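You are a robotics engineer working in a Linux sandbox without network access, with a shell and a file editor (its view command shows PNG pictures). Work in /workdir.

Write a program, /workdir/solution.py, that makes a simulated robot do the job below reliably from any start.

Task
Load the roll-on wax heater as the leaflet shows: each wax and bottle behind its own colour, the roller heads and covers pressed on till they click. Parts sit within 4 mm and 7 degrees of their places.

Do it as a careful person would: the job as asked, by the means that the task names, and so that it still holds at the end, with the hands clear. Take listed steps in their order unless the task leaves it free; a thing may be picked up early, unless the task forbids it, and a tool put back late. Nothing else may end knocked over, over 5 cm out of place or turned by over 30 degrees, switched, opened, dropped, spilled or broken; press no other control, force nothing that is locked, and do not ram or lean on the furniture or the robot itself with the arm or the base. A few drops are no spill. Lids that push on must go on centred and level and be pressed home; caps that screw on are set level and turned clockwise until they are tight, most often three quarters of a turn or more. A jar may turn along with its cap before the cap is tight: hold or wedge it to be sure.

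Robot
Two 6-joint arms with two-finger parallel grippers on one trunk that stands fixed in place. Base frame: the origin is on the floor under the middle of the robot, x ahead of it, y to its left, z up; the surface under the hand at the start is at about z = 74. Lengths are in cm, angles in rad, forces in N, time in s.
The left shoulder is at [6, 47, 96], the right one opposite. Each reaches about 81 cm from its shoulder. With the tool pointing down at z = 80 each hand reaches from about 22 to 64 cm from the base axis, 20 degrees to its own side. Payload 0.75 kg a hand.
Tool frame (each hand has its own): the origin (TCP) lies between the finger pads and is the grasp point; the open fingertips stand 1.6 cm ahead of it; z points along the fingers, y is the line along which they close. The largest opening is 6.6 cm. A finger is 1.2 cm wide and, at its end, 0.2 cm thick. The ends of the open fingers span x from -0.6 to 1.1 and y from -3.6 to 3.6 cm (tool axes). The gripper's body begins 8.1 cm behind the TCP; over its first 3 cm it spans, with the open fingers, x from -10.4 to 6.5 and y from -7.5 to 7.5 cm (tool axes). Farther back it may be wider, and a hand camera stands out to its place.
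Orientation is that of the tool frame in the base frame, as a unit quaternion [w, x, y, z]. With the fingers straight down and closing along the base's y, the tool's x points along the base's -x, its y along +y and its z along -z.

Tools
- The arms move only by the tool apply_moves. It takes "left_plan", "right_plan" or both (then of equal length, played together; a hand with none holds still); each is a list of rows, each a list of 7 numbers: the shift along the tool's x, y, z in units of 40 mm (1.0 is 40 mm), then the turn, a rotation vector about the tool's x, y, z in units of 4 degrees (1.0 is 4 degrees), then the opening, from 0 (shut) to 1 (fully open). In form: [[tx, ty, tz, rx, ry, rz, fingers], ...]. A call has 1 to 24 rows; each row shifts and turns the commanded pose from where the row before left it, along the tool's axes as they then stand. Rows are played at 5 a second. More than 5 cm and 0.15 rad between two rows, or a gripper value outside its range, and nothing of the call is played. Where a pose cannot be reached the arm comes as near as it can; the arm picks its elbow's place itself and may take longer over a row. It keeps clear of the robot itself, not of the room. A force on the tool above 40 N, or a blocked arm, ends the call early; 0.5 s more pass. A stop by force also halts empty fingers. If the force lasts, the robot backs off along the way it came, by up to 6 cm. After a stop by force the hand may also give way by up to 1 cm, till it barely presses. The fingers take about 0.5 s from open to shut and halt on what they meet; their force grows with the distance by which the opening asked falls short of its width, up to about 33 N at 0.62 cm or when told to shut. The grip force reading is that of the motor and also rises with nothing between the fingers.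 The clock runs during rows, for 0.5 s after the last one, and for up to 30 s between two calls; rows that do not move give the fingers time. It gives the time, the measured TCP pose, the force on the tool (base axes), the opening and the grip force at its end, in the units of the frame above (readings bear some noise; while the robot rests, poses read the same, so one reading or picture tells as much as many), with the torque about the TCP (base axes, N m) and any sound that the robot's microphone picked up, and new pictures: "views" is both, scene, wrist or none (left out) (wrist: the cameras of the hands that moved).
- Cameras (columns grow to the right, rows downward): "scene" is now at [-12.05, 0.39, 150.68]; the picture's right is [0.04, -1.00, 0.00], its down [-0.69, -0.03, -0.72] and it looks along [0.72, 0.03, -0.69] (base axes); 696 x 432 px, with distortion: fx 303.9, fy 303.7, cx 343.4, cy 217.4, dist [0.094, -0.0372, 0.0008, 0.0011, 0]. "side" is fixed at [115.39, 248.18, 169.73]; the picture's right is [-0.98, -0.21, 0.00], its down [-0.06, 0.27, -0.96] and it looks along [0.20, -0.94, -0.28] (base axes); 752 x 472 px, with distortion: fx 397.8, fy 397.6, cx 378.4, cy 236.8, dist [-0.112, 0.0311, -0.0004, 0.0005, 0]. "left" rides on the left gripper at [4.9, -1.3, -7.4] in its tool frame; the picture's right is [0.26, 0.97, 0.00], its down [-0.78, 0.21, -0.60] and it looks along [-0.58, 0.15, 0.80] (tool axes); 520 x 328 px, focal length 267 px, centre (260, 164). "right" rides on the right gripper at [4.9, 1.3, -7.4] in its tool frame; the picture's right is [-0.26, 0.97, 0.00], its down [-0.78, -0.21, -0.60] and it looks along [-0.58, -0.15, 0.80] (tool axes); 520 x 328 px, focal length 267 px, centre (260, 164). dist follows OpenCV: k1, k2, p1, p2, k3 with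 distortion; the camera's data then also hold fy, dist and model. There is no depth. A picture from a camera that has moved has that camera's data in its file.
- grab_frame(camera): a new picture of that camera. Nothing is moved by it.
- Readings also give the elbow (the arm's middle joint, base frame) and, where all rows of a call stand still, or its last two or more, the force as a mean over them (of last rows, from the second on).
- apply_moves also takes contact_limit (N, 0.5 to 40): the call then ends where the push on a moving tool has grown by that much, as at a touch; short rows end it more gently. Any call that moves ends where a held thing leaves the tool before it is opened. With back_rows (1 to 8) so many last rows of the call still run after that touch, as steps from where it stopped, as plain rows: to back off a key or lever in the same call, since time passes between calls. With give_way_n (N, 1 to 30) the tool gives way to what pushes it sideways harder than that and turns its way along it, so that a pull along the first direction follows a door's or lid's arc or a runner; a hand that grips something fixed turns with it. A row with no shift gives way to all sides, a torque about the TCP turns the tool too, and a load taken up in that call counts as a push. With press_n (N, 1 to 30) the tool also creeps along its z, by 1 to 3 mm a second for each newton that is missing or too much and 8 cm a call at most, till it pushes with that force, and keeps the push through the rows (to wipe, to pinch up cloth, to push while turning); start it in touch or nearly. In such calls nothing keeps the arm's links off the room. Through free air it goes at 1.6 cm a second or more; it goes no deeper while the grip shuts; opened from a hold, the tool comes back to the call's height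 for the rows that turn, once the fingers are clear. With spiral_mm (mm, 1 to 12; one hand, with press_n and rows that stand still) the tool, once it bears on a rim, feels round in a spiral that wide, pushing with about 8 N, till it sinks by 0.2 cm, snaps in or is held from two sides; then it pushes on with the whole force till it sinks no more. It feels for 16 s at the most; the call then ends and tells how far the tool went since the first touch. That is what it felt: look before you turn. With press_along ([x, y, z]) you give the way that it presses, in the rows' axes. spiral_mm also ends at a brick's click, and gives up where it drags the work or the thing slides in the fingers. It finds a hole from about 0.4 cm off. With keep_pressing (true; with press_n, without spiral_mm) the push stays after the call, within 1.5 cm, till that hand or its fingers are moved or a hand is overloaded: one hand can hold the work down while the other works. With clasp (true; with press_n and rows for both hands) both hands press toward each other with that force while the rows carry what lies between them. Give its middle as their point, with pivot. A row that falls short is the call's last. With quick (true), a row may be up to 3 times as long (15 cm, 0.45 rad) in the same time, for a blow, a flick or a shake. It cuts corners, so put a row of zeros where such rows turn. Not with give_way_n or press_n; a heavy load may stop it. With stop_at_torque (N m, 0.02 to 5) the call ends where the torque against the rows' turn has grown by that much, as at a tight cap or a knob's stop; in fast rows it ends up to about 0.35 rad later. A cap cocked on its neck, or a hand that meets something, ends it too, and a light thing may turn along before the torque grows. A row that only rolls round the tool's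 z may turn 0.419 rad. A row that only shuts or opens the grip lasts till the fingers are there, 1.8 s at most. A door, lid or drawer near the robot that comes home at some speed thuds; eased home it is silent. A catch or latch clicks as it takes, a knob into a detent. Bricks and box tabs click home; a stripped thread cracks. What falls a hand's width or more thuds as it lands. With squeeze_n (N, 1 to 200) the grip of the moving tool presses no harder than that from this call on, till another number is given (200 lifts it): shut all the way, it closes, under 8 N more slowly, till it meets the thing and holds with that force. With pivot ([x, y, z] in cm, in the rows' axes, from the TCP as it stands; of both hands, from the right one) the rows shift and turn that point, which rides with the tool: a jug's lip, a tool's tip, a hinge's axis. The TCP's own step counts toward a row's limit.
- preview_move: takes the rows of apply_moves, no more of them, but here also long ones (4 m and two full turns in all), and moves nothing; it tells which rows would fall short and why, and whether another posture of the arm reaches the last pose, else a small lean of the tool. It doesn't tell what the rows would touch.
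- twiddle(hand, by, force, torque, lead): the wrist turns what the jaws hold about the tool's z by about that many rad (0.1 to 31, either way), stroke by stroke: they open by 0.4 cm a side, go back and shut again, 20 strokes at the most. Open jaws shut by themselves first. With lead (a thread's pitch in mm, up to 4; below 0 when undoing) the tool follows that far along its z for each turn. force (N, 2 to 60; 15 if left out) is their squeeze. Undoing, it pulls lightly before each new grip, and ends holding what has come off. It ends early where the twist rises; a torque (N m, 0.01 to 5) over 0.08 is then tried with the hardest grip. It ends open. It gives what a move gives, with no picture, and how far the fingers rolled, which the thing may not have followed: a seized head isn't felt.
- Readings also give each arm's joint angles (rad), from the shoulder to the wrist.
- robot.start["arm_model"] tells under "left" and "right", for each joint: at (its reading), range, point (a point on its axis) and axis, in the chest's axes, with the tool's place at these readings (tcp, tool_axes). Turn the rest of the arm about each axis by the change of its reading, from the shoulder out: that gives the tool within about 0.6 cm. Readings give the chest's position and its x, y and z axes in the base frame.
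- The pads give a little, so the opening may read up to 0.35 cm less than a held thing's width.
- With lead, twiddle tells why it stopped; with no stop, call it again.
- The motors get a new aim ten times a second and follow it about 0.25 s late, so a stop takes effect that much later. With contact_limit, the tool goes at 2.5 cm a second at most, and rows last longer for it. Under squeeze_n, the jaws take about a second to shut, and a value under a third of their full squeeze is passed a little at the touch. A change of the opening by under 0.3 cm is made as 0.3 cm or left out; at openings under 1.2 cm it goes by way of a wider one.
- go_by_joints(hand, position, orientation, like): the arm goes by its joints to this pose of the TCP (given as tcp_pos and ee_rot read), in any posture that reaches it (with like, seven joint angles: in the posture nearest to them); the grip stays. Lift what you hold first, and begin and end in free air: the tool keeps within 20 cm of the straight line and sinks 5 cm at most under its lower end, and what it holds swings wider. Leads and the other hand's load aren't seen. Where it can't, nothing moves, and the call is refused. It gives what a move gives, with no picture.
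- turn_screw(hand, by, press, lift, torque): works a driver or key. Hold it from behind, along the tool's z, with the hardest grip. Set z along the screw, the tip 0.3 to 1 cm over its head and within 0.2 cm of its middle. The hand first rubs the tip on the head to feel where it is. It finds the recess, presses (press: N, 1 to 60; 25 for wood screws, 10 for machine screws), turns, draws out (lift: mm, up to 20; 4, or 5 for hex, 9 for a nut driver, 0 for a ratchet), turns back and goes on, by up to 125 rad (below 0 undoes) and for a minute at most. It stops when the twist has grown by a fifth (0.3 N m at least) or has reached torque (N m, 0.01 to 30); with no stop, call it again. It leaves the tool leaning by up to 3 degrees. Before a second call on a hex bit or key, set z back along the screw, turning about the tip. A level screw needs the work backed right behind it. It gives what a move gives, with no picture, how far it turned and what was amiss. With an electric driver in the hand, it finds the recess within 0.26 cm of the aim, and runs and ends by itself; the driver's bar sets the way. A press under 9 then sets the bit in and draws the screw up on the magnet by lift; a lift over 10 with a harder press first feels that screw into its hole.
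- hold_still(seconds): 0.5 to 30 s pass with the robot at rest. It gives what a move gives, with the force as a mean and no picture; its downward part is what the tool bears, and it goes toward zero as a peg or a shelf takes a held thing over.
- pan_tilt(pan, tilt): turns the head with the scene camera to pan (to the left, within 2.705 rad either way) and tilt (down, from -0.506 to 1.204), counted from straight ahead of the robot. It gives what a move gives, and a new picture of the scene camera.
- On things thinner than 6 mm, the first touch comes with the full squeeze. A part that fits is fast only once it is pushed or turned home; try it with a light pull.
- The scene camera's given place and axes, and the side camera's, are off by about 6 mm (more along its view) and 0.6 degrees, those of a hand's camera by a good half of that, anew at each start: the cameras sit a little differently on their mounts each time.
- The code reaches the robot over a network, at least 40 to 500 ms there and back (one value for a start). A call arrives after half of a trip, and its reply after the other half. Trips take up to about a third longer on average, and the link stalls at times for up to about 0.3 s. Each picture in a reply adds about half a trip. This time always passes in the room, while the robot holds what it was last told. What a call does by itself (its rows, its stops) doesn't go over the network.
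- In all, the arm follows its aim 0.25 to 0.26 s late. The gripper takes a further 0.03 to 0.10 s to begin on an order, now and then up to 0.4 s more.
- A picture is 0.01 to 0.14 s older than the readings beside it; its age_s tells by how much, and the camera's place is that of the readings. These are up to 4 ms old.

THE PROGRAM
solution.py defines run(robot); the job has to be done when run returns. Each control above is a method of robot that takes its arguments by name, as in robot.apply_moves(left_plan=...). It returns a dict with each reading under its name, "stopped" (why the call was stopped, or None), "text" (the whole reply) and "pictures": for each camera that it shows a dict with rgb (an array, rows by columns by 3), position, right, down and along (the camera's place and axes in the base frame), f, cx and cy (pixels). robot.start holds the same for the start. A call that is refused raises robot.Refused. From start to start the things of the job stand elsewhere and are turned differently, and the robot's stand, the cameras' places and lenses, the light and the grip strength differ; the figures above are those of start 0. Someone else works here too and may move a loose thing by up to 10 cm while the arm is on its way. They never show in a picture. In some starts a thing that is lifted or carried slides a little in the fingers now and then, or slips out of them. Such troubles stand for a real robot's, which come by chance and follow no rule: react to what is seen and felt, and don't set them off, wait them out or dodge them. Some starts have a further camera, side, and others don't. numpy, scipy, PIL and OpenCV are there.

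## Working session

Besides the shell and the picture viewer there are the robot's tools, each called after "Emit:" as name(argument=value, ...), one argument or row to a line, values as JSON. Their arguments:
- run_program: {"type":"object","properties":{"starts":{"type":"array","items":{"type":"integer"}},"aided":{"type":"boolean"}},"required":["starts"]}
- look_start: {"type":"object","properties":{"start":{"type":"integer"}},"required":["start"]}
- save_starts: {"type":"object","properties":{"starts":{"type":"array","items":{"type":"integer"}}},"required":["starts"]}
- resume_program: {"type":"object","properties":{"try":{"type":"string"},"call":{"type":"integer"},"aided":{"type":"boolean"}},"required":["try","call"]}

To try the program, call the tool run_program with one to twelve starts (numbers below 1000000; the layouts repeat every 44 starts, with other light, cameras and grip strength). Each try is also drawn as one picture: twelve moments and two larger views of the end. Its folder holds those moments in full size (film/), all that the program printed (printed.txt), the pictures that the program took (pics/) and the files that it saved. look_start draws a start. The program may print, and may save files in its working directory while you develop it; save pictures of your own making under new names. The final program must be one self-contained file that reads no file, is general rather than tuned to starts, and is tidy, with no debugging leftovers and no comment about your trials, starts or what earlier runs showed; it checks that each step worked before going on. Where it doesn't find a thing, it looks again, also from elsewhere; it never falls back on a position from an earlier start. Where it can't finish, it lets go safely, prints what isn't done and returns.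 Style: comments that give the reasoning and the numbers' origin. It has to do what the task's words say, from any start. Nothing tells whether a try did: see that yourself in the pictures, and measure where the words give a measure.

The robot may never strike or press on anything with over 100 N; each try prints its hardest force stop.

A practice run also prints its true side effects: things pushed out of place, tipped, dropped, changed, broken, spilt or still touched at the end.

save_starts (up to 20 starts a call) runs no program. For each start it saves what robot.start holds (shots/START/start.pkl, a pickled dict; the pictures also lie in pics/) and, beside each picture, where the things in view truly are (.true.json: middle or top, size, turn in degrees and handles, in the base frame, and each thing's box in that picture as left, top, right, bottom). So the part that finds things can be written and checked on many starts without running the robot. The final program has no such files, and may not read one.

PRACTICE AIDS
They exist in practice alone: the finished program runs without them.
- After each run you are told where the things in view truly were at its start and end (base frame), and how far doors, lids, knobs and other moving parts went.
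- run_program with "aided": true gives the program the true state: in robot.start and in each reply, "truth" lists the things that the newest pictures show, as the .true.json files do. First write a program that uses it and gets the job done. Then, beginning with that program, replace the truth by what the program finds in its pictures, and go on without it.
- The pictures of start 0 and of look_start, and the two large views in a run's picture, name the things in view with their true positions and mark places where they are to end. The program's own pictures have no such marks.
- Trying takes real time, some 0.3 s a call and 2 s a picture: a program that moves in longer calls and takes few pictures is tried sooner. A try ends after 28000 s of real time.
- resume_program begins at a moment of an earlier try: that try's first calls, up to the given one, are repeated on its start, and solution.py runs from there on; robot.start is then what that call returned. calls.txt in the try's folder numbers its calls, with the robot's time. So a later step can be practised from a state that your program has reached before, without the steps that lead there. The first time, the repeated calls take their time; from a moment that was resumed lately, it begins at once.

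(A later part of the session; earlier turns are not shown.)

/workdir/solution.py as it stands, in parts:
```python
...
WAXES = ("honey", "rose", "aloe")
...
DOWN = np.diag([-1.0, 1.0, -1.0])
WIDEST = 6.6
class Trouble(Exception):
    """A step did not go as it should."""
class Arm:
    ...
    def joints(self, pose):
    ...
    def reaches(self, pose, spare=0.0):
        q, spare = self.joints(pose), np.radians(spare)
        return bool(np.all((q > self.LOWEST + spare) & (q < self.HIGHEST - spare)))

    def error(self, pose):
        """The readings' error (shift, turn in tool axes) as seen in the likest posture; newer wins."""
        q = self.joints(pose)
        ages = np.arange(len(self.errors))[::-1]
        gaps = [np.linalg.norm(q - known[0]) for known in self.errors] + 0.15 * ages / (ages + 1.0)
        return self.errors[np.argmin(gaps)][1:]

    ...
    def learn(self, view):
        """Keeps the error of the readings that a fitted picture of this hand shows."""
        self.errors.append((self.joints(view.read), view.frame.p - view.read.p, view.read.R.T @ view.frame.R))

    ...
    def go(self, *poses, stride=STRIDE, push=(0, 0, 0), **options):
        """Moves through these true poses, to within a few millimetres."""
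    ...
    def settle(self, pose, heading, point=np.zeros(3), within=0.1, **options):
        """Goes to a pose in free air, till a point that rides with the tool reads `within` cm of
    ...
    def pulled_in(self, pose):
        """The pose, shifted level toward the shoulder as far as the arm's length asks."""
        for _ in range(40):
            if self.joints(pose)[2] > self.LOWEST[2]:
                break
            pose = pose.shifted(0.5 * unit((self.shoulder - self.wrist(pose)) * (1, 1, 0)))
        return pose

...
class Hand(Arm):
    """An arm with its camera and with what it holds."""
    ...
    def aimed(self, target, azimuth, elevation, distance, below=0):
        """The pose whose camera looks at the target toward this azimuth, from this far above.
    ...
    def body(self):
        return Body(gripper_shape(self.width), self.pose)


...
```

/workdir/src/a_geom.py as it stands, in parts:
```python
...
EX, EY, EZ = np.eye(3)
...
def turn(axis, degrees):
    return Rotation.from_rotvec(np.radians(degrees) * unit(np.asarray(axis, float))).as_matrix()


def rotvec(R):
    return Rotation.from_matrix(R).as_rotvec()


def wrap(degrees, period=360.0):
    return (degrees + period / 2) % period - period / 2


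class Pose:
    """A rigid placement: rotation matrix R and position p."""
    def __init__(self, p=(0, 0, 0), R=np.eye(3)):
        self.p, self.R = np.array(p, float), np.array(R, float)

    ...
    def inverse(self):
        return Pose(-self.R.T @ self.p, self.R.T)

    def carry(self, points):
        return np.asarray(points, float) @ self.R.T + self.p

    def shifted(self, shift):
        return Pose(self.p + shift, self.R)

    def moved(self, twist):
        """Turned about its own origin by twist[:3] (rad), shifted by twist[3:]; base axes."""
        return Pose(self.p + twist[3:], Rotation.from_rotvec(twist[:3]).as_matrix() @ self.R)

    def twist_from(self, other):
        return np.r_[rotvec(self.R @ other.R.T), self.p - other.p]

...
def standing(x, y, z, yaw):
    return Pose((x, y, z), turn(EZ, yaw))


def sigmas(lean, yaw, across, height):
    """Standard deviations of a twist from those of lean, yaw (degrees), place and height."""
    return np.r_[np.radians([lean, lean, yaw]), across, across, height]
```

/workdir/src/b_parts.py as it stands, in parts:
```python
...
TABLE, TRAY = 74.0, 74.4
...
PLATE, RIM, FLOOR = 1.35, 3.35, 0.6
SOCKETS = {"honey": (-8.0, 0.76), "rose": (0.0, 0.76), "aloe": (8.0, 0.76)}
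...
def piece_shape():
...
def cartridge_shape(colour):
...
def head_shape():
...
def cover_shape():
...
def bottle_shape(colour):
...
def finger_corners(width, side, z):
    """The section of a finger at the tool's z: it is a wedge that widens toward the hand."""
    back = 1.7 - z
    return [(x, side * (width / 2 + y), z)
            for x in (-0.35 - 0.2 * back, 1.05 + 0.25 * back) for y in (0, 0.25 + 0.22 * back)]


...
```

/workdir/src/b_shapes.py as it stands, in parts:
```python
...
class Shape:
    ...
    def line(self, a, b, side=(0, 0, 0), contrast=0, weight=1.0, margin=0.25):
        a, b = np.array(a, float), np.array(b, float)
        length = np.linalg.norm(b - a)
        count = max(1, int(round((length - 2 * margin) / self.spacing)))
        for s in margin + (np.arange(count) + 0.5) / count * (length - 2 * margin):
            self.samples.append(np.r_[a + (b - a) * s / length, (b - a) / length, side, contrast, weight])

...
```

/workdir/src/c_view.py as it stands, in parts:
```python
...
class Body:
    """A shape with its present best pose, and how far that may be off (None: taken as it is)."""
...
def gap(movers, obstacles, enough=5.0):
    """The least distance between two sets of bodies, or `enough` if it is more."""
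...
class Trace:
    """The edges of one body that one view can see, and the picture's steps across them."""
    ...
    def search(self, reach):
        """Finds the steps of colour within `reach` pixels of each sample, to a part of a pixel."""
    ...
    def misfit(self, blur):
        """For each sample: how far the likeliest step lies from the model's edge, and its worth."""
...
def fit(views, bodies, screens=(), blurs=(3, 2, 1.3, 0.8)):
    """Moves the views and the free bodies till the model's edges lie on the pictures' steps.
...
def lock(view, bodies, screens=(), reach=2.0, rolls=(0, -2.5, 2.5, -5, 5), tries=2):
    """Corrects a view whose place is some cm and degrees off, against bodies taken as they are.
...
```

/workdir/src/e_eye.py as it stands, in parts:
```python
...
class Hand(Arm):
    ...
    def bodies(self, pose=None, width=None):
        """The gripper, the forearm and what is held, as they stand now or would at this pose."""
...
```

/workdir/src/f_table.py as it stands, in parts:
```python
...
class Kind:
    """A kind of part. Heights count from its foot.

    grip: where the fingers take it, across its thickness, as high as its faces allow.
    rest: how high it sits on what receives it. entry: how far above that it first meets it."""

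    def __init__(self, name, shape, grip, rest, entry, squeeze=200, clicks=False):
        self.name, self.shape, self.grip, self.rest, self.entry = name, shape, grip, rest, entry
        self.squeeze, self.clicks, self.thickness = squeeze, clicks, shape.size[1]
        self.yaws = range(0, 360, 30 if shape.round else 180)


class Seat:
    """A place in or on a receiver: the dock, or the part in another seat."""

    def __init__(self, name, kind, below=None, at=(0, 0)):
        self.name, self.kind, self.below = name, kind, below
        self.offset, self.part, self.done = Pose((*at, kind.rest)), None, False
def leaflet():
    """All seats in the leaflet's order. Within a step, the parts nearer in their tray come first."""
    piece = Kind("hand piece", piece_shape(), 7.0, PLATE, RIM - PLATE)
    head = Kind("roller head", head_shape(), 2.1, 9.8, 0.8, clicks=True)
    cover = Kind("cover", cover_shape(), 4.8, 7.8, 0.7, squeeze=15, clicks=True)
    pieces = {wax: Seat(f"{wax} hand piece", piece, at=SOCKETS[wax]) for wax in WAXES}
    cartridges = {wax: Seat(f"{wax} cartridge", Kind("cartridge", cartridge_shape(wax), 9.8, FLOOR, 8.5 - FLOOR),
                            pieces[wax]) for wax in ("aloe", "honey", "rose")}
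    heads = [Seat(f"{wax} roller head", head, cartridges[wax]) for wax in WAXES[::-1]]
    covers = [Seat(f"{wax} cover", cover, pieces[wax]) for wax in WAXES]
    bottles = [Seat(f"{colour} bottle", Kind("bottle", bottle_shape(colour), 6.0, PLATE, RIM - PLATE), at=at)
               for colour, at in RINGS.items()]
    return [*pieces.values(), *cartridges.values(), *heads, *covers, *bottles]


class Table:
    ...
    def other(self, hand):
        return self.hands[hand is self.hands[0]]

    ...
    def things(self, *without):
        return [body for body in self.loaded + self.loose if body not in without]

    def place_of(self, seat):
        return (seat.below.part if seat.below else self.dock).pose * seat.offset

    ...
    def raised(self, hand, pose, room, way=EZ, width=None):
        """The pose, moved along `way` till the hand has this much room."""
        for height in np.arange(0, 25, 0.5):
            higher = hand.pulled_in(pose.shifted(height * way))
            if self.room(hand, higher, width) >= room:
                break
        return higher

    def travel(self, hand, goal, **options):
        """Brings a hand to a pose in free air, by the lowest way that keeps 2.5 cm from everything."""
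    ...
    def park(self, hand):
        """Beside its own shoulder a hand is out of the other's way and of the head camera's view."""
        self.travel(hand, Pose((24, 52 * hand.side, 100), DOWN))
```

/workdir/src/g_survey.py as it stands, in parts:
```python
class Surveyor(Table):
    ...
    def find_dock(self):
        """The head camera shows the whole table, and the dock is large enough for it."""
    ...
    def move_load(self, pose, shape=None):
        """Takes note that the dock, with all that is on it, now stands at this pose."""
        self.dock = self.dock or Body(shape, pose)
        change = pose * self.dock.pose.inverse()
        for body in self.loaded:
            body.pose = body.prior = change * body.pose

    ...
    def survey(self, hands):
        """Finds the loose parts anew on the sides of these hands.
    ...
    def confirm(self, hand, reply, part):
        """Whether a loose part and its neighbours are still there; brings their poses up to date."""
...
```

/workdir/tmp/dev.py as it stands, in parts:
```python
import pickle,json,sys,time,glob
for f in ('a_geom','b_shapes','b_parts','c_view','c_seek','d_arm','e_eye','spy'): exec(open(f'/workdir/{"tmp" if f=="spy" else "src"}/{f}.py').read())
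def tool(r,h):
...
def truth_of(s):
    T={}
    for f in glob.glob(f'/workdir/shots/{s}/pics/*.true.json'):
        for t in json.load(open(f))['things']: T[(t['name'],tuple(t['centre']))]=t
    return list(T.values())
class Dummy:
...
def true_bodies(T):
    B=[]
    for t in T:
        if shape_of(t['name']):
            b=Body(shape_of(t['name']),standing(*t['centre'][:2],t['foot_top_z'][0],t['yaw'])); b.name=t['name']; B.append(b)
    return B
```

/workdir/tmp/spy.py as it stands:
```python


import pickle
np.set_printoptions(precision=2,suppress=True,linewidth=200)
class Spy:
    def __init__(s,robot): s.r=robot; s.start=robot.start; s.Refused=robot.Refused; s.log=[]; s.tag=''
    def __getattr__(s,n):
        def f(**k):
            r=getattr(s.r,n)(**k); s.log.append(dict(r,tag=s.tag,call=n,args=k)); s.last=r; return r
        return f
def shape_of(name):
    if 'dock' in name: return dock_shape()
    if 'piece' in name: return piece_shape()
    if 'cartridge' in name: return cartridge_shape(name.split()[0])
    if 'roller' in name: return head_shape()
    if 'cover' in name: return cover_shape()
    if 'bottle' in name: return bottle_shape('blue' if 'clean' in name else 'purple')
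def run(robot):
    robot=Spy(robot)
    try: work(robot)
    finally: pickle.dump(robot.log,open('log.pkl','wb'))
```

```bash
cd /workdir && python3 - <<'EOF'
s=open('src/f_table.py').read()
s=s.replace('''    grip: where the fingers take it, across its thickness, as high as its faces allow.
''','''    tips: how far down the fingertips come. They take it across its thickness, and stay above
    what receives it.
''')
s=s.replace('''    def __init__(self, name, shape, grip, rest, entry, squeeze=200, clicks=False):
        self.name, self.shape, self.grip, self.rest, self.entry = name, shape, grip, rest, entry
''','''    def __init__(self, name, shape, tips, rest, entry, squeeze=200, clicks=False):
        self.name, self.shape, self.tips, self.rest, self.entry = name, shape, tips, rest, entry
''')
s=s.replace('''        self.yaws = range(0, 360, 30 if shape.round else 180)
''','''        self.yaws = range(0, 360, 30 if shape.round else 180)

    def grip(self, yaw, tilt, tip=0):
        """The tool in the part's frame: tilted about the line of closing, tipped across it."""
        R = turn(EZ, yaw) @ turn(EX, tip) @ turn(EY, tilt) @ DOWN
        lowest = min((turn(EY, tilt) @ DOWN @ corner)[2] for corner in finger_corners(0, 1, 1.7))
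        return Pose((0, 0, self.tips - lowest), R)
''')
s=s.replace("piece_shape(), 7.0,","piece_shape(), 5.0,").replace("head_shape(), 2.1,","head_shape(), 0.3,").replace("cover_shape(), 4.8,","cover_shape(), 3.0,").replace("cartridge_shape(wax), 9.8,","cartridge_shape(wax), 8.2,").replace("bottle_shape(colour), 6.0,","bottle_shape(colour), 4.2,")
open('src/f_table.py','w').write(s)
EOF
cat > src/h_dock.py <<'EOF'


class Docker(Surveyor):
    """Brings the dock to where both arms reach all of it from above, its labels toward the robot."""
    HOME = standing(28, 0, TABLE, -90)

    def dock_way(self):
        """Poses 2 cm or 8 degrees apart: out to between the trays' near ends, round, and home."""
        here = self.dock.pose
        inner = [min((side * body.pose.p[1] for body in self.loose if side * (body.pose.p[1] - here.p[1]) > 0),
                     default=30) * side for side in (1, -1)]
        stops = [(*here.p[:2], here.yaw)]
        yaw = here.yaw + wrap(self.HOME.yaw - here.yaw)
        if here.p[0] > 32:
            middle = np.mean(inner)
            stops += [(min(41, here.p[0]), middle, here.yaw), (min(41, here.p[0]), middle, yaw), (28, middle, yaw)]
        stops = np.array(stops + [(*self.HOME.p[:2], yaw)])
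        way = [here]
        for a, b in zip(stops, stops[1:]):
            count = int(np.linalg.norm((b - a) / (2, 2, 8))) + 1
            way += [standing(x, y, TABLE, z) for x, y, z in np.linspace(a, b, count + 1)[1:]]
        return way

    def dock_grip(self, way, hands):
        """The hand and the grip on the middle socket that get farthest along the way."""
        options = []
        for hand, yaw, tilt, tip in itertools.product(hands, (0, 180), (0, -12, 12, -24, 24, -35, 35), (0, -8, 8)):
            grip = Pose((*SOCKETS["rose"], RIM + 0.2 + 0.006 * abs(tilt)),
                        turn(EZ, yaw) @ turn(EX, tip) @ turn(EY, tilt) @ DOWN)
            count, before = 0, hand.joints(way[0] * grip)
            for pose in way:
                q = hand.joints(pose * grip)
                if not hand.reaches(pose * grip, 6) or np.abs(q - before).max() > 0.6 \
                        or gap(hand.bodies(pose * grip), [*self.loose, self.PLINTH]) < 1.5:
                    break
                count, before = count + 1, q
            options.append((count - 0.05 * abs(tilt) - 0.4 * abs(tip), count, hand, grip))
        return max(options, key=lambda o: o[0])[1:]

    def sight_dock(self, hand, reply):
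        """Whether this hand's picture shows the dock where it is thought to be; refines both."""
        view = hand.view(reply)
        if lock(view, self.loaded, self.loose, reach=3.5) < 0.5:
            return False
        seen = Body(self.dock.shape, self.dock.pose, sigmas(0.05, 1.5, 0.8, 0.03))
        fit([view], [seen], self.things(self.dock), (1.6, 1, 0.8))
        self.move_load(seen.pose)
        hand.learn(view)
        return True

    def slide_dock(self):
        """The dock is heavier than a hand's payload, so it is slid, with a part of its weight lifted."""
        for _ in range(8):
            miss = self.HOME.twist_from(self.dock.pose)
            if np.linalg.norm(miss[3:5]) < 2 and abs(miss[2]) < np.radians(6):
                return
            count, hand, grip = self.dock_grip(self.dock_way(), self.hands)
            if count < 2:
                break
            self.park(self.other(hand))
            above = self.raised(hand, (self.dock.pose * grip).shifted(10 * EZ), 3)
            if self.sight_dock(hand, self.travel(hand, above, views="wrist")):
                self.drag_dock(hand, grip, count)
            self.find_dock()
        raise Trouble("the dock could not be brought within reach")

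    def drag_dock(self, hand, grip, count):
        # The socket is 4.92 cm across: the open fingers clear it by 8 mm a side.
        if not self.sight_dock(hand, hand.go(hand.pulled_in((self.dock.pose * grip).shifted(4.5 * EZ)), views="wrist")):
            return
        way = self.dock_way()[:count]
        hand.settle((way[0] * grip).shifted(2.5 * EZ), -EZ, within=0.2)
        hand.go(way[0] * grip, stride=1.0)
        hand.grip(0, squeeze_n=200)
        try:
            if abs(hand.width - 4.9) > 0.45:
                raise Trouble("the fingers missed the dock's socket")
            # The closing fingers have centred the hand. A command 1.8 cm higher lifts some 10 N.
            grip = Pose(grip.p, (way[0].inverse() * hand.pose).R)
            way = list(itertools.takewhile(lambda pose: hand.reaches(pose * grip, -2), way))
            hand.go(*[(pose * grip).shifted(1.8 * EZ) for pose in way], stride=1.5)
            hand.go(way[-1] * grip, stride=0.6)
        except Trouble as trouble:
            print(trouble)
        hand.grip(WIDEST)
        self.move_load(standing(*(hand.pose * grip.inverse()).p[:2], TABLE, (hand.pose * grip.inverse()).yaw))
        hand.go(hand.pulled_in(hand.pose.shifted(7 * EZ)))
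EOF
cat > src/i_load.py <<'EOF'


class Loader(Docker):
    """Takes the parts from the trays and puts them in their seats."""
    TILTS = (0, -10, 10, -18, 18, -25, 25, -32, 32)

    def setting(self, hand, seat, hold):
        """How to turn a part that is held like this on its seat: (cost, its pose there), or None."""
        place, options = self.place_of(seat), []
        for yaw in seat.kind.yaws:
            pose = place * standing(0, 0, 0, yaw)
            tool = pose * hold.inverse()
            # The readings' error in that posture may not be known yet: 6 degrees move the wrist 2 cm.
            if all(hand.reaches(tool.shifted(height * EZ), 12) for height in (0, seat.kind.entry + 3)):
                beside = [body for body in self.loaded if not (seat.below and body is seat.below.part)]
                room = gap(hand.bodies(tool, WIDEST)[:2], [*beside, self.PLINTH], 2.0)
                if room > 0.5:
                    options.append((8 * (2 - room) + 2 * abs(hand.joints(tool)[5]), pose))
        return min(options, key=lambda o: o[0], default=None)

    def plan(self, seat, part, hands):
        """The plainest grip that a hand can take on the part and bring to the seat.

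        A tilt about the line of closing brings the wrist nearer at no cost. A tip across that
        line tips the part as the fingers shut, so it is kept for what is out of reach otherwise."""
        kind, options, best = seat.kind, [], (np.inf, None)
        tips = [0] if kind.shape.round else [0, -6, 6, -12, 12, -17, 17, -22, 22, -27, 27]
        for hand, yaw, tilt, tip in itertools.product(hands, kind.yaws, self.TILTS, tips):
            tool = part.pose * kind.grip(yaw, tilt, tip)
            if hand.reaches(tool, 5):
                options.append((abs(tilt) + 1.5 * abs(tip) + 2 * abs(hand.joints(tool)[5]), hand, yaw, tilt, tip, tool))
        for cost, hand, yaw, tilt, tip, tool in sorted(options, key=lambda o: o[0]):
            if cost > best[0]:
                break
            room = min(gap(hand.bodies(tool.shifted(-back * tool.R[:, 2]), WIDEST), self.things(part), 1.0)
                       for back in (0, 3))
            setting = room > 0.3 and self.setting(hand, seat, kind.grip(yaw, tilt).inverse())
            if setting and cost + setting[0] + 30 * (1 - room) < best[0]:
                best = (cost + setting[0] + 30 * (1 - room), (hand, yaw, tilt, tip))
        return best[1]

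    def take(self, seat):
        """Picks up a part for this seat. Gives the hand that holds it, or None if it has to look anew."""
        kind = seat.kind
        parts = sorted((body for body in self.loose if body.shape is kind.shape), key=lambda b: b.pose.p[0])
        part, plan = next(((p, plan) for p in parts for plan in [self.plan(seat, p, self.hands)] if plan), (None, None))
        if plan is None:
            raise Trouble(f"no {kind.name} is within reach")
        hand, yaw, tilt, tip = plan
        tool = part.pose * kind.grip(yaw, tilt, tip)
        # The first look is from above all loose things, in case one of them has been moved.
        above = hand.pulled_in(tool.shifted(-(TRAY + 14.5 - tool.p[2]) / abs(tool.R[2, 2]) * tool.R[:, 2]))
        if not self.confirm(hand, self.travel(hand, self.raised(hand, above, 2.5), views="wrist"), part):
            raise Trouble(f"the {kind.name} is no longer where it was")
        for _ in range(4):
            plan = self.plan(seat, part, [hand])
            if plan is None:
                raise Trouble(f"the {kind.name} is out of reach")
            _, yaw, tilt, tip = plan
            tool = part.pose * kind.grip(yaw, tilt, tip)
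            # The second is from where the fingertips are 1 cm above its top.
            back = (kind.shape.size[2] - kind.tips + 1) / abs(tool.R[2, 2]) * -tool.R[:, 2]
            if np.linalg.norm(tool.twist_from(hand.pose)[:3]) > 0.3:
                self.travel(hand, self.raised(hand, tool.shifted(back), 2.5, -tool.R[:, 2]))
            if not self.confirm(hand, hand.settle(tool.shifted(back), tool.R[:, 2], within=0.2, views="wrist"), part):
                raise Trouble(f"the {kind.name} is no longer where it was")
            tool = part.pose * kind.grip(yaw, tilt, tip)
            miss = tool.shifted(back).twist_from(hand.pose)
            if np.linalg.norm(miss[3:]) < 0.4 and np.linalg.norm(miss[:3]) < np.radians(3) and hand.reaches(tool, -2):
                break
        else:
            raise Trouble(f"the hand did not come to rest over the {kind.name}")
        hand.go(tool.shifted(0.7 * back), tool, stride=1.0)
        hand.hold = kind.grip(yaw, tilt).inverse()
        if tip:
            # Shutting lightly, the hand follows the part's top as it tips about its foot.
            lift = kind.thickness / 2 * abs(np.sin(np.radians(tip))) + 0.1
            hand.fingers = 0
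            hand.go(Pose(part.pose.p + lift * EZ - tool.R @ hand.hold.p, tool.R), stride=0.5, squeeze_n=4)
        hand.grip(0, squeeze_n=kind.squeeze)
        self.loose.remove(part)
        hand.held = part
        self.check_grip(hand, kind)
        hand.go(self.raised(hand, hand.pose, 2.5), stride=1.5)
        self.check_grip(hand, kind)
        return hand

    def check_grip(self, hand, kind):
        # The pads give by up to 0.35 cm.
        if not -0.5 < hand.width - kind.thickness < 0.25:
            raise Trouble(f"the {kind.name} is not in the fingers (opening {hand.width:.1f} cm)")

    def posts(self, watcher, target, obstacles):
        """Poses for the watching hand on either side of the row, 90 degrees apart as seen from the target."""
        posts = []
        for side in (1, -1):
            options = []
            for off, elevation, distance, below in itertools.product((45, 35, 55, 25), (28, 36, 46), (24, 28), (16, 6)):
                pose = watcher.aimed(target, -watcher.side * (90 + side * off), elevation, distance, below)
                if watcher.reaches(pose, 6):
                    options.append((abs(off - 45) + elevation + 3 * distance - below / 2, pose))
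            for _, pose in sorted(options, key=lambda o: o[0]):
                if self.room(watcher, pose, WIDEST, obstacles) > 2.8:
                    posts.append(pose)
                    break
        if not posts:
            raise Trouble("there is no place to watch from")
        return posts

    def watch(self, watcher, hand, reply=None):
        """The watching hand's picture, set right by the dock and its load."""
        view = watcher.view(reply)
        if lock(view, self.loaded, [*hand.bodies(), *self.loose], reach=3.0) < 0.5:
            raise Trouble("the dock is not where it was")
        watcher.learn(view)
        return view

    def measure(self, views, part, screens):
        """Fits a part at the dock, and what is already on it, to the watcher's pictures."""
        screens = [*screens, *self.loose]
        others = [body for body in self.loaded if body is not part]
        for view in views:
            trial = copy.copy(view)
            trial.prior = view.frame
            lock(trial, [part], [*others, *screens], reach=1.5, rolls=(0, -3, 3))
            part.pose = view.frame * trial.frame.inverse() * part.pose
        fit(views, [part, *others], screens, (2.5, 1.6, 1.0, 0.8))
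        return part.support

    def sight(self, hand, views):
        """Measures the held part, and so how it truly sits under the hand."""
        part = hand.held
        part.pose = part.prior = hand.pose * hand.hold
        part.spread = sigmas(3, 3, 0.6, 0.5)
        if self.measure(views, part, hand.bodies()[:2]) < 0.4:
            raise Trouble("the held part is not to be seen")
        hand.hold = hand.pose.inverse() * part.pose
EOF
cat > build.sh <<'EOF'
#!/bin/bash
# usage: build.sh extra files...
cd /workdir; cat src/a_geom.py src/b_shapes.py src/b_parts.py src/c_view.py src/c_seek.py src/[d-i]_*.py "$@" > solution.py; python3 -m py_compile solution.py
EOF
sed -i "s/for f in ('a_geom','b_shapes','b_parts','c_view','c_seek','d_arm','e_eye','spy')/for f in ('a_geom','b_shapes','b_parts','c_view','c_seek','d_arm','e_eye','f_table','g_survey','h_dock','i_load','spy')/" tmp/dev.py
cat > tmp/t12.py <<'EOF'
exec(open('/workdir/tmp/dev.py').read())
def world(s):
    st=pickle.load(open(f'shots/{s}/start.pkl','rb')); Hand.calibrate=lambda h,p:setattr(h,'mount',Pose((4.9,-1.3*h.side,-7.4)))
    W=Loader(Dummy(st)); B=true_bodies(truth_of(s))
    key={'piece':'honey hand piece','roller':'honey roller head','cover':'honey cover','clean':'blue bottle','oil':'purple bottle','honey':'honey cartridge','rose':'rose cartridge','aloe':'aloe cartridge'}
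    for b in B:
        if 'dock' in b.name: W.dock=b; continue
        b.shape=[x for x in W.seats if x.name==[v for k,v in key.items() if k in b.name][0]][0].kind.shape; W.loose.append(b)
    for h in W.hands: h.read=h.aim=Pose((24,52*h.side,100),DOWN)
    return W
if __name__=='__main__':
  for s in map(int,sys.argv[1:]):
    W=world(s); t0=time.time(); out=f'{s} n{len(W.loose)} dock'
    for i in range(5):
        way=W.dock_way(); c,h,g=W.dock_grip(way,W.hands); out+=f' {h.name[0]}{c}/{len(way)} gap{min(gap([Body(W.dock.shape,p)],W.loose) for p in way[:max(c,1)]):.1f}'
        W.move_load(way[max(c-1,0)])
        if c==len(way): break
    W.move_load(W.HOME); out+=' |'
    for seat in W.seats:
        parts=sorted((b for b in W.loose if b.shape is seat.kind.shape),key=lambda b:b.pose.p[0])
        plan=W.plan(seat,parts[0],W.hands) if parts else None
        if not plan: out+=' NONE' if parts else ' -'; seat.part=Body(seat.kind.shape,W.place_of(seat))
        else:
            h,yaw,tilt,tip=plan; hold=seat.kind.grip(yaw,tilt).inverse(); pose=W.setting(h,seat,hold)[1]
            obs=[b for z in (0,seat.kind.entry+3) for b in h.bodies((pose*hold.inverse()).shifted(z*EZ),WIDEST)]
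            W.loose.remove(parts[0])
            try: n=len(W.posts(W.other(h),pose.p+(seat.kind.entry+1)*EZ,obs))
            except Trouble: n=0
            out+=f' {h.name[0]}{tilt}/{tip}'+('' if n==2 else f'!{n}'); seat.part=Body(seat.kind.shape,pose)
    print(out,'%.0fs'%(time.time()-t0))
EOF
(OMP_NUM_THREADS=1 python3 tmp/t12.py 0 1 2 3 4 5 6 7 >tmp/o1 2>&1 & OMP_NUM_THREADS=1 python3 tmp/t12.py 8 9 10 11 12 13 14 15 > tmp/o2 2>&1; wait); cat tmp/o1 tmp/o2
```

```text
0 n14 dock r32/32 gap5.0 | l0/0 l0/0 l-10/0 r0/0 r18/0 r0/-6 r0/0 r0/0 r-18/0 l0/0 l0/0 l-18/0 l-10/0 r-10/0 5s
1 n14 dock r39/39 gap5.0 | l0/0 l0/0 l-18/0 r0/0 r-18/0 r0/-6 r0/0 r0/0 r-18/0 l0/0 l0/0 l-18/0 l-10/0 r-10/0 5s
2 n14 dock l11/29 gap5.0 r20/20 gap5.0 | l0/0 l0/0 l-10/12 r0/0 r-18/0 r0/-17 r0/0 r0/0 r-18/0 l0/0 l0/0 l-18/0 l-10/0 r-10/0 5s
3 n14 dock l14/33 gap5.0 r21/21 gap5.0 | l0/0 l0/0 l-10/0 r0/0 r18/0 r0/-6 r0/0 r0/0 r-18/0 l0/0 l0/0 l-18/0 l-10/0 r-10/0 5s
4 n14 dock l0/39 gap5.0 l0/39 gap5.0 l0/39 gap5.0 l0/39 gap5.0 l0/39 gap5.0 | l0/0 l0/0 l-10/0 r0/0 r18/0 r0/-12 r0/0 r0/0 r-18/0 l0/0 l0/0 l-18/0 l-10/0 r-10/0 5s
5 n14 dock r2/23 gap5.0 r22/22 gap5.0 | l0/0 l0/0 l-10/17 r0/0 r-18/0 r0/-17 r0/0 r0/0 r-18/-6 l0/0 l0/0 l-25/0 l-10/0 r-10/0 5s
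6 n14 dock l10/17 gap5.0 l10/10 gap5.0 | l0/0 l0/0 l-10/0 r0/0 r18/0 r0/-12 r0/0 r0/0 r-18/0 l0/0 l0/0 l-18/0 l-10/0 r-10/0 6s
7 n14 dock l26/26 gap5.0 | l0/0 l0/0 l-10/0 r0/0 r-18/0 r0/-12 r0/0 r0/0 r-18/0 l0/0 l0/0 l-18/0 l-10/0 r-10/0 6s
8 n14 dock l0/22 gap5.0 l0/22 gap5.0 l0/22 gap5.0 l0/22 gap5.0 l0/22 gap5.0 | l0/0 l0/0 l-10/0 r0/0 r18/0 r0/-6 r0/0 r0/0 r-18/0 l0/6 l0/0 l-18/0 l-10/0 r-10/0 5s
9 n14 dock l30/30 gap5.0 | l0/0 l0/0 l-10/6 r0/0 r18/0 r0/-12 r0/0 r0/0 r-18/0 l0/0 l0/0 l-18/0 l-10/0 r-10/0 5s
10 n14 dock l14/27 gap5.0 l15/15 gap5.0 | l0/0 l0/0 l-18/6 r0/0 r18/0 r0/-22 r0/0 r0/0 r-18/-12 l0/0 l0/0 l-18/0 l-10/0 r-10/0 5s
11 n14 dock l7/29 gap5.0 l23/23 gap5.0 | l0/0 l0/0 l-10/17 r0/0 r18/6 r0/-27 r0/0 r0/0 r-18/-17 l0/0 l0/0 l-18/0 l-10/0 r-10/0 5s
12 n14 dock r26/26 gap5.0 | l0/0 l0/0 l-10/6 r0/0 r18/0 r0/0 r0/0 r0/0 r-18/0 l0/0 l0/0 l-18/0 l-10/0 r-10/0 5s
13 n14 dock l0/18 gap5.0 l0/18 gap5.0 l0/18 gap5.0 l0/18 gap5.0 l0/18 gap5.0 | l0/0 l0/0 l-10/22 r0/0 r18/0 r0/-22 r0/0 r0/0 r-18/-6 l0/0 l0/0 l-18/6 l-10/0 r-10/0 5s
14 n14 dock l24/24 gap5.0 | l0/0 l0/0 l-10/-6 r0/0 r18/0 r0/-17 r0/0 r0/0 r-18/-6 l0/0 l0/0 l-18/0 l-10/0 r-10/0 6s
15 n14 dock l0/34 gap5.0 l0/34 gap5.0 l0/34 gap5.0 l0/34 gap5.0 l0/34 gap5.0 | l0/0 l0/0 l-10/0 r0/0 r18/0 r0/-12 r0/0 r0/0 r-18/0 l0/0 l0/0 l-18/0 l-10/0 r-10/0 6s
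```

```bash
cd /workdir && cat > tmp/t13.py <<'EOF'
__name__='x'
exec(open('/workdir/tmp/t12.py').read())
for s in range(40):
    W=world(s); way=W.dock_way(); c,h,g=W.dock_grip(way,W.hands)
    if c>=4: continue
    print(s,W.dock.pose.p,round(W.dock.pose.yaw),c)
    for h in W.hands:
        for sock in WAXES:
            ok=[(tilt,tip,round(gap(h.bodies(P),W.loose),1)) for tilt in (0,-12,12,-24,24,-35,35,-45,45) for tip in (0,-8,8,-14,14) for P in [W.dock.pose*Pose((*SOCKETS[sock],RIM+.3),turn(EX,tip)@turn(EY,tilt)@DOWN)] if h.joints(P)[2]>np.radians(31)]
            ok.sort(key=lambda o:abs(o[0])+3*abs(o[1]))
            print('    ',h.name,sock,[(a,b,float(c)) for a,b,c in ok[:4]])
EOF
python3 tmp/t13.py
```

```text
4 [55.   2.8 74. ] 66 0
     left honey []
     left rose []
     left aloe [(12, -14, 5.0), (24, -14, 4.6), (35, -14, 4.2)]
     right honey [(-12, 0, 5.0), (-24, 0, 5.0), (-35, 0, 5.0), (-12, -8, 5.0)]
     right rose [(-45, 0, 5.0), (-35, -8, 5.0), (-45, -8, 5.0), (-45, 8, 5.0)]
     right aloe []
5 [53.7 -0.2 74. ] -141 2
     left honey []
     left rose []
     left aloe []
     right honey []
     right rose [(35, 0, 5.0), (45, 0, 5.0), (35, -8, 5.0), (35, 8, 5.0)]
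     right aloe [(12, 0, 5.0), (24, 0, 5.0), (35, 0, 5.0), (12, -8, 5.0)]
8 [53.2 -0.3 74. ] -132 0
     left honey []
     left rose []
     left aloe []
     right honey []
     right rose [(24, 0, 5.0), (35, 0, 5.0), (45, 0, 5.0), (24, 8, 5.0)]
     right aloe [(12, 0, 5.0), (0, 8, 5.0), (24, 0, 5.0), (35, 0, 5.0)]
13 [53.7 -0.2 74. ] -105 0
     left honey [(-12, 14, 5.0), (-24, 14, 5.0), (-45, 8, 2.0), (-35, 14, 3.7)]
     left rose []
     left aloe []
     right honey []
     right rose [(35, 0, 5.0), (45, 0, 5.0), (35, 8, 5.0), (24, 14, 5.0)]
     right aloe [(12, 0, 5.0), (24, 0, 5.0), (35, 0, 4.4), (12, 8, 5.0)]
15 [51.3  4.1 74. ] 46 0
     left honey [(0, -14, 5.0), (-12, -14, 5.0), (12, -14, 5.0), (24, -14, 5.0)]
     left rose [(0, -14, 5.0), (-12, -14, 5.0), (12, -14, 5.0), (-24, -14, 5.0)]
     left aloe [(0, -14, 5.0), (-12, -14, 5.0), (12, -14, 5.0), (-24, -14, 5.0)]
     right honey [(-12, 0, 5.0), (-24, 0, 5.0), (-35, 0, 5.0), (-12, -8, 5.0)]
     right rose [(-35, 0, 5.0), (-45, 0, 5.0), (-35, -8, 5.0), (-35, 8, 5.0)]
     right aloe []
18 [54.   0.9 74. ] 143 2
     left honey []
     left rose [(35, 0, 5.0), (45, 0, 5.0), (24, 8, 5.0), (35, -8, 5.0)]
     left aloe [(12, 0, 5.0), (24, 0, 5.0), (35, 0, 5.0), (12, -8, 5.0)]
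     right honey []
     right rose []
     right aloe []
28 [53.2 -3.7 74. ] 139 0
     left honey []
     left rose [(35, 0, 5.0), (45, 0, 5.0), (35, 8, 5.0), (45, -8, 5.0)]
     left aloe [(12, 0, 5.0), (24, 0, 5.0), (35, 0, 5.0), (12, -8, 5.0)]
     right honey []
     right rose [(12, -14, 5.0)]
     right aloe [(0, -14, 5.0), (-12, -14, 5.0), (12, -14, 5.0)]
30 [53.3  0.8 74. ] -140 2
     left honey []
     left rose []
     left aloe []
     right honey []
     right rose [(35, 0, 5.0), (45, 0, 5.0), (35, -8, 5.0), (35, 8, 5.0)]
     right aloe [(12, 0, 5.0), (24, 0, 5.0), (35, 0, 5.0), (12, -8, 5.0)]
31 [56.   3.8 74. ] -85 0
     left honey [(-24, 0, 5.0), (-35, 0, 5.0), (-12, 8, 5.0), (0, 14, 5.0)]
     left rose [(-45, 0, 5.0), (-35, 8, 5.0), (-24, 14, 5.0), (-45, 8, 5.0)]
     left aloe []
     right honey []
     right rose []
     right aloe [(35, 14, 3.0), (45, 14, 1.3)]
36 [54.1 -0.2 74. ] 126 2
     left honey []
     left rose [(35, 0, 5.0), (45, 0, 5.0), (35, -8, 5.0), (35, 8, 5.0)]
     left aloe [(12, 0, 5.0), (24, 0, 5.0), (35, 0, 3.6), (12, -8, 5.0)]
     right honey []
     right rose []
     right aloe []
37 [50.8  2.5 74. ] -136 0
     left honey []
     left rose []
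     left aloe []
     right honey []
     right rose [(35, 0, 5.0), (45, 0, 5.0), (35, -8, 5.0), (35, 8, 5.0)]
     right aloe [(12, 0, 5.0), (24, 0, 5.0), (35, 0, 5.0), (12, -8, 5.0)]
38 [56.   9.9 74. ] -107 0
     left honey [(0, 8, 5.0), (-12, 8, 5.0), (0, 14, 5.0), (-24, 8, 5.0)]
     left rose [(-24, 8, 5.0), (-12, 14, 5.0), (-35, 8, 5.0), (-24, 14, 5.0)]
     left aloe [(-35, 14, 5.0), (-45, 14, 5.0)]
     right honey []
     right rose []
     right aloe [(45, 0, 3.0), (35, 8, 5.0), (45, -8, 2.9), (45, 8, 3.1)]
```

```bash
cd /workdir && python3 - <<'EOF'
s=open('src/h_dock.py').read()
a=s.index("    def dock_way"); b=s.index("    def sight_dock")
s=s[:a]+'''    def dock_way(self, straight):
        """Poses 2 cm or 8 degrees apart: `straight` cm toward the robot, on to the middle between
        the trays' near ends, where there is room to turn, round, and home."""
        here = self.dock.pose
        x, y = here.p[:2]
        stops = [(x, y, here.yaw)]
        yaw = here.yaw + wrap(self.HOME.yaw - here.yaw)
        if x > 32:
            middle = np.mean([side * min((side * body.pose.p[1] for body in self.loose
                                          if side * (body.pose.p[1] - y) > 0), default=30) for side in (1, -1)])
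            stops += [(max(x - straight, min(41, x)), y, here.yaw), (min(41, x), middle, here.yaw),
                      (min(41, x), middle, yaw), (28, middle, yaw)]
        stops = np.array(stops + [(*self.HOME.p[:2], yaw)])
        way = [here]
        for a, b in zip(stops, stops[1:]):
            count = int(np.linalg.norm((b - a) / (2, 2, 8)) + 0.9)
            way += [standing(*stop[:2], TABLE, stop[2]) for stop in np.linspace(a, b, count + 1)[1:]]
        return way

    def dock_plan(self, hands):
        """The hand and the grip on a socket that leave the least of the way: (hand, grip, poses).

        Turning the dock by an outer socket would pry the fingers open, so those only tow it."""
        options = []
        for straight, hand, wax, yaw, tilt, tip in itertools.product(
                (0, 9), hands, WAXES, (0, 180), (0, -12, 12, -24, 24, -35, 35), (0, -8, 8)):
            grip = Pose((*SOCKETS[wax], RIM + 0.2 + 0.006 * abs(tilt)),
                        turn(EZ, yaw) @ turn(EX, tip) @ turn(EY, tilt) @ DOWN)
            # Tilted far toward its long side, the gripper would come down on the dock.
            if grip.R[2, 0] > 0.45 or not hand.reaches(self.dock.pose * grip, 5):
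                continue
            way, poses = self.dock_way(straight), []
            for pose in way:
                tool = pose * grip
                if not hand.reaches(tool, 5) or gap(hand.bodies(tool), [*self.loose, self.PLINTH], 1.5) < 1.5 \\
                        or poses and np.abs(hand.joints(tool) - hand.joints(poses[-1] * grip)).max() > 0.6 \\
                        or wax != "rose" and (len(poses) > 6 or abs(wrap(pose.yaw - way[0].yaw)) > 1):
                    break
                poses.append(pose)
            if len(poses) > min(2, len(way) - 1):
                cost = len(way) - len(poses) + 0.05 * abs(tilt) + 0.4 * abs(tip) + 0.3 * straight + 2 * (wax != "rose")
                options.append((cost, hand, grip, poses))
        if not options:
            raise Trouble("the dock is out of reach")
        return min(options, key=lambda o: o[0])[1:]

'''+s[b:]
a=s.index("            count, hand, grip = self.dock_grip(")
s=s[:a]+'''            hand, grip, _ = self.dock_plan(self.hands)
            self.park(self.other(hand))
            above = self.raised(hand, (self.dock.pose * grip).shifted(10 * EZ), 3)
            try:
                if self.sight_dock(hand, self.travel(hand, above, views="wrist")):
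                    self.drag_dock(hand)
            except Trouble as trouble:
                print(trouble)
            self.find_dock()
        raise Trouble("the dock could not be brought within reach")

    def drag_dock(self, hand):
        _, grip, way = self.dock_plan([hand])
        way = [way[0].inverse() * pose for pose in way]
        above = self.raised(hand, (self.dock.pose * grip).shifted(4.5 * EZ), 2.0)
        if not self.sight_dock(hand, self.travel(hand, above, views="wrist")):
            return
        # The socket is 4.92 cm across: the open fingers clear it by 8 mm a side.
        way = [self.dock.pose * pose for pose in way]
        hand.settle(hand.pulled_in((way[0] * grip).shifted(2.5 * EZ)), -EZ, within=0.2)
        try:
            hand.go(way[0] * grip, stride=1.0)
            hand.grip(0, squeeze_n=200)
            if abs(hand.width - 4.9) > 0.45:
                raise Trouble("the fingers missed the dock's socket")
            # The closing fingers have squared the hand. A command 1.8 cm higher lifts some 10 N.
            grip = Pose(grip.p, (way[0].inverse() * hand.pose).R)
            way = way[:1] + list(itertools.takewhile(lambda pose: hand.reaches(pose * grip, -2), way[1:]))
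            lift = 1.0 if grip.p[0] else 1.8
            hand.go(*[(pose * grip).shifted(lift * EZ) for pose in way], stride=1.5)
            hand.go(way[-1] * grip, stride=0.6)
        finally:
            hand.grip(WIDEST)
            left = hand.pose * grip.inverse()
            self.move_load(standing(*left.p[:2], TABLE, left.yaw))
            hand.go(hand.pulled_in(hand.pose.shifted(7 * EZ)))
'''
open('src/h_dock.py','w').write(s)
EOF
cat > tmp/t13.py <<'EOF'
__name__='x'
exec(open('/workdir/tmp/t12.py').read())
for s in range(int(sys.argv[1]),40,2):
    W=world(s); t0=time.time(); out=f'{s}'
    for i in range(6):
        miss=W.HOME.twist_from(W.dock.pose)
        if np.linalg.norm(miss[3:5])<2 and abs(miss[2])<.1: break
        try: h,g,way=W.dock_plan(W.hands)
        except Trouble: out+=' FAIL'; break
        out+=f' {h.name[0]}{len(way)} x{g.p[0]:.0f} {np.degrees(np.arcsin(g.R[0,2])):.0f}/{np.degrees(np.arcsin(g.R[1,2])):.0f};'
        W.move_load(way[-1])
    print(out,'%.0fs'%(time.time()-t0),end=' | ')
EOF
(OMP_NUM_THREADS=1 python3 tmp/t13.py 0 >tmp/o1 2>&1 & OMP_NUM_THREADS=1 python3 tmp/t13.py 1 > tmp/o2 2>&1; wait); cat tmp/o1 tmp/o2
```

```text
0 r32 x0 12/0; 1s | 2 l11 x0 -24/0; r19 x0 0/0; 1s | 4 r7 x-8 24/0; l31 x0 0/0; 1s | 6 l10 x0 24/7; l8 x0 0/0; 2s | 8 r7 x8 -12/0; r16 x0 -12/0; 1s | 10 l14 x0 -24/7; l14 x0 0/0; 1s | 12 r26 x0 12/8; 1s | 14 l24 x0 12/0; 1s | 16 l21 x0 24/0; 0s | 18 l7 x8 -12/0; l27 x0 0/0; 1s | 20 r31 x0 -12/0; 1s | 22 l30 x0 -12/8; l4 x0 0/0; 1s | 24 r17 x0 -12/0; 1s | 26 l24 x0 0/0; 1s | 28 l7 x8 -12/0; r29 x0 0/0; 2s | 30 r7 x8 -12/0; r16 x0 -12/0; 1s | 32 l30 x0 0/0; 2s | 34 l28 x0 0/0; 1s | 36 l7 x8 -12/0; r28 x0 -12/-8; 1s | 38 l7 x-8 0/8; l18 x0 0/0; 2s | 1 r38 x0 12/0; 1s | 3 l15 x0 -24/0; r19 x0 0/0; 1s | 5 r7 x8 -12/0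; r17 x0 -12/0; 1s | 7 l26 x0 0/8; 1s | 9 l30 x0 -12/8; 1s | 11 l8 x0 24/0; l22 x0 0/0; 1s | 13 r7 x8 -12/0; r12 x0 -12/0; 1s | 15 r11 x0 35/-7; l23 x0 0/0; 1s | 17 r7 x8 -12/0; r18 x0 -12/0; 1s | 19 r34 x0 -0/-8; 1s | 21 l19 x0 -12/-8; l18 x0 0/0; 1s | 23 l29 x0 24/-7; 1s | 25 l13 x0 -35/0; r19 x0 -12/0; 1s | 27 l22 x0 24/0; 0s | 29 l27 x0 -12/8; l4 x0 0/0; 1s | 31 l7 x-8 24/0; l13 x0 12/0; 1s | 33 l7 x-8 12/0; l11 x0 0/0; 2s | 35 l14 x0 -24/0; l16 x0 0/0; 2s | 37 r7 x8 -12/0; r15 x0 0/0; 1s | 39 l23 x0 -12/0; l14 x0 0/0; 2s | 
```

```bash
cd /workdir && cat >> src/i_load.py <<'EOF'

    def both_sides(self, watcher, hand, posts, target):
        """A picture from each post, beginning with the one that the watcher stands at."""
        views = [self.watch(watcher, hand)]
        if len(posts) > 1:
            posts.reverse()
            # The straight way would cut in toward the working hand, so the watcher swings round.
            self.travel(watcher, self.raised(watcher, watcher.aimed(target, -90 * watcher.side, 42, 31, 16), 3))
            views.append(self.watch(watcher, hand, self.travel(watcher, posts[0], views="wrist")))
        return views

    def put(self, hand, seat):
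        kind, watcher, part = seat.kind, self.other(hand), hand.held
        setting = self.setting(hand, seat, hand.hold)
        if setting is None:
            raise Trouble(f"the {kind.name} cannot be brought to its seat in this grip")
        way_round = self.place_of(seat).inverse() * setting[1]

        def goal(height):
            return (self.place_of(seat) * way_round).shifted(height * EZ)

        def tool(height):
            return goal(height) * hand.hold.inverse()

        first = self.raised(hand, tool(kind.entry + 1), 2.0)
        target = goal(kind.entry + 1).p
        posts = self.posts(watcher, target, hand.bodies(tool(0), WIDEST) + hand.bodies(first))
        self.watch(watcher, hand, self.travel(watcher, posts[0], views="wrist"))
        self.travel(hand, first)
        self.sight(hand, self.both_sides(watcher, hand, posts, target))
        hand.go(hand.pulled_in(tool(part.pose.p[2] - goal(0).p[2])))
        for _ in range(5):
            hand.settle(tool(kind.entry + 0.5), -EZ, hand.hold.p)
            self.sight(hand, self.both_sides(watcher, hand, posts, target))
            miss = part.pose.twist_from(goal(kind.entry + 0.5))
            if np.linalg.norm(miss[3:5]) < 0.12 and np.linalg.norm(miss[:3]) < np.radians(1.5):
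                break
        for height in (kind.entry - 0.4, *np.arange(kind.entry - 2, 0.5, -2.5), 0):
            if height < 0:
                continue
            hand.go(tool(height), stride=0.6)
            self.sight(hand, [self.watch(watcher, hand)])
        for push in ((8, 14, 20, 25) if kind.clicks else (4,)):
            reply = hand.go(tool(0), push=-push * EZ)
            self.sight(hand, [self.watch(watcher, hand)])
            if "click" in reply["text"]:
                break
        hand.go(tool(0))
        hand.grip(WIDEST)
        hand.held, seat.part = None, part
        hand.go(self.raised(hand, hand.pose, 2.5), stride=1.5)
        part.prior, part.spread = goal(0), sigmas(1, 2, 0.3, 0.4)
        self.measure(self.both_sides(watcher, hand, posts, target), part, hand.bodies())
        self.placed(seat, goal(0))

    def placed(self, seat, goal):
        part = seat.part
        part.pose = part.prior = standing(*part.pose.p[:2], goal.p[2], part.pose.yaw)
        part.spread = sigmas(0.2, 0.7, 0.04, 0.03)
        seat.done = True
EOF
cat > tmp/dbg.py <<'EOF'


import time
LOG=open('debug.txt','w')
def say(*a): print(*a,file=LOG,flush=True)
def f2(v): return '['+' '.join('%.2f'%x for x in np.ravel(v))+']'
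def tw(t): return 'r'+f2(np.degrees(t[:3]))+' p'+f2(t[3:])
def truth_rel(W,part,goalp=None):
    T=W.robot.truth
    if not T: return ''
    d=[t for t in T if 'dock' in t['name']]
    c=[t for t in T if shape_of(t['name']) and np.allclose(shape_of(t['name']).size,part.shape.size)]
    if not d or not c: return ''
    t=min(c,key=lambda t:np.linalg.norm(t['centre']-part.middle)); D=standing(*d[0]['centre'][:2],TABLE,d[0]['yaw'])
    return 'true mid %s yaw %.0f tilt %.0f'%(f2(D.inverse().carry(t['centre'])),wrap(t['yaw']-d[0]['yaw'],180),t['tilt'])
def rel(W,b):
    P=W.dock.pose.inverse()*b.pose
    return 'mid %s foot %s yaw %.1f lean %.1f sup %.2f/%d'%(f2(P.carry((0,0,b.shape.size[2]/2))),f2(P.p),wrap(P.yaw,180),P.lean,b.support,b.shown)
def wrapm(cls,name):
    def deco(f):
        old=getattr(cls,name); setattr(cls,name,lambda *a,**k:f(old,*a,**k)); return f
    return deco
@wrapm(Loader,'measure')
def _(old,W,views,part,screens,*a,**k):
    if SINGLE and len(views)>1:
        for v in views:
            keep=[(b,b.pose) for b in W.loaded]; b=Body(part.shape,part.pose,part.spread); b.prior=part.prior
            if part in W.loaded: continue
            old(W,[copy.copy(v)],b,screens,*a,**k); say('      single',rel(W,b))
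            for x,p in keep: x.pose=p
    before=part.pose
    r=old(W,views,part,screens,*a,**k)
    say(f'   #{len(W.robot.log)} v{len(views)}',rel(W,part),truth_rel(W,part),'| chg',tw(part.pose.twist_from(before)))
    SHOTS.append((len(W.robot.log),[(v.rgb,v.frame,v.mount,v.focal,v.centre,v.free) for v in views],[(b.shape,b.pose) for b in {id(x):x for x in [part,*W.loaded]}.values()],[(b.shape,b.pose) for b in screens]))
    return r
@wrapm(Surveyor,'confirm')
def _(old,W,hand,reply,part):
    b=part.pose; r=old(W,hand,reply,part); say(f'  #{len(W.robot.log)} confirm',r,tw(part.pose.twist_from(b)),'err',f2(hand.error[0]),f2(np.degrees(rotvec(hand.error[1])))); return r
@wrapm(Loader,'plan')
def _(old,W,seat,part,hands):
    r=old(W,seat,part,hands)
    if len(hands)>1: say('  plan',f2(part.pose.p),r and (r[0].name,*r[1:]))
    return r
@wrapm(Arm,'play')
def _(old,h,*a,**k):
    try: r=old(h,*a,**k)
    except Trouble as e: say(f'  #{len(h.robot.log)} TROUBLE',e,h.robot.last['text'][:300].split('time:')[0]); raise
    extra={k:v for k,v in r.items() if 'sound' in k or 'hear' in k}
    if VERBOSE or extra or 'click' in r['text']: say(f'      #{len(h.robot.log)} {h.name[0]} miss',tw(h.read.twist_from(h.aim)),'F',f2(h.force),'w',h.width,extra or '')
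    return r
@wrapm(Surveyor,'find_dock')
def _(old,W):
    old(W); say(f'#{len(W.robot.log)} dock',f2(W.dock.pose.p),'%.1f'%W.dock.pose.yaw,[(t['centre'],t['yaw']) for t in W.robot.truth if 'dock' in t['name']])
SINGLE=True; VERBOSE=True; SHOTS=[]
def work(robot):
    W=Loader(robot)
    try:
        W.find_dock(); W.survey(W.hands); say('survey',[(f2(b.pose.p[:2]),round(float(b.score),2)) for b in W.loose],time.process_time())
        W.slide_dock()
        for seat in W.seats[:NSEATS]:
            say(f'#{len(robot.log)} SEAT',seat.name,'t',robot.last['time'])
            W.put(W.take(seat),seat)
        for h in W.hands: W.park(h)
    except Exception as e:
        import traceback; say(traceback.format_exc()); print(repr(e))
    finally:
        pickle.dump([(n,v,[(s.size,p.p,p.R) for s,p in b],0) for n,v,b,sc in []],open('x.pkl','wb'))
NSEATS=14
EOF
python3 - <<'EOF'
s=open('/workdir/tmp/spy.py').read()
s=s.replace("s.log=[]; s.tag=''","s.log=[]; s.tag=''; s.truth=robot.start.get('truth',[])").replace("s.last=r; return r","s.last=r; s.truth=r.get('truth') or s.truth; return r")
open('/workdir/tmp/spy.py','w').write(s)
s=open('/workdir/tmp/dbg.py').read()
s=s.replace("""    SHOTS.append((len(W.robot.log),[(v.rgb,v.frame,v.mount,v.focal,v.centre,v.free) for v in views],[(b.shape,b.pose) for b in {id(x):x for x in [part,*W.loaded]}.values()],[(b.shape,b.pose) for b in screens]))
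""","""    bodies=list({id(x):x for x in [part,*W.loaded]}.values())
    cv2.imwrite('m%04d.jpg'%len(W.robot.log),np.hstack([overlay(v,bodies,screens) for v in views]))
    P=lambda p:(p.p,p.R)
    SHOTS.append((len(W.robot.log),[(v.rgb,P(v.frame),P(v.mount),v.focal,v.centre,np.packbits(v.free)) for v in views],[(b.shape.size,b.shape.spots[:1],P(b.pose)) for b in bodies],[(b.shape.size,b.shape.blocks,P(b.pose)) for b in screens]))
""")
s=s.replace("""pickle.dump([(n,v,[(s.size,p.p,p.R) for s,p in b],0) for n,v,b,sc in []],open('x.pkl','wb'))""","pickle.dump(SHOTS,open('shots.pkl','wb'))")
s=s.replace("def wrapm(",'''def overlay(view,bodies,screens,sc=2):
    im=cv2.resize((255*(view.rgb[:,:,::-1]/255.)**.8).astype('u1'),None,fx=sc,fy=sc,interpolation=cv2.INTER_CUBIC)
    for b in bodies:
        t=Trace(view,b,[*bodies,*screens])
        if not len(t): continue
        t.search(3); w=t.misfit(.7)[2]
        for p,a,k in zip(t.pixels,t.along,w):
            p=(p+.5)*sc-.5
            cv2.line(im,tuple(((p-a*1.5)*8).astype(int)),tuple(((p+a*1.5)*8).astype(int)),(0,255,255) if k>.5 else (0,0,255),1,cv2.LINE_AA,3)
    return im[::-1,::-1]
def wrapm(''')
open('/workdir/tmp/dbg.py','w').write(s)
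EOF
echo 'NSEATS=4' > tmp/x5.py; ./build.sh tmp/spy.py tmp/dbg.py tmp/x5.py
```

```text
(no output)
```

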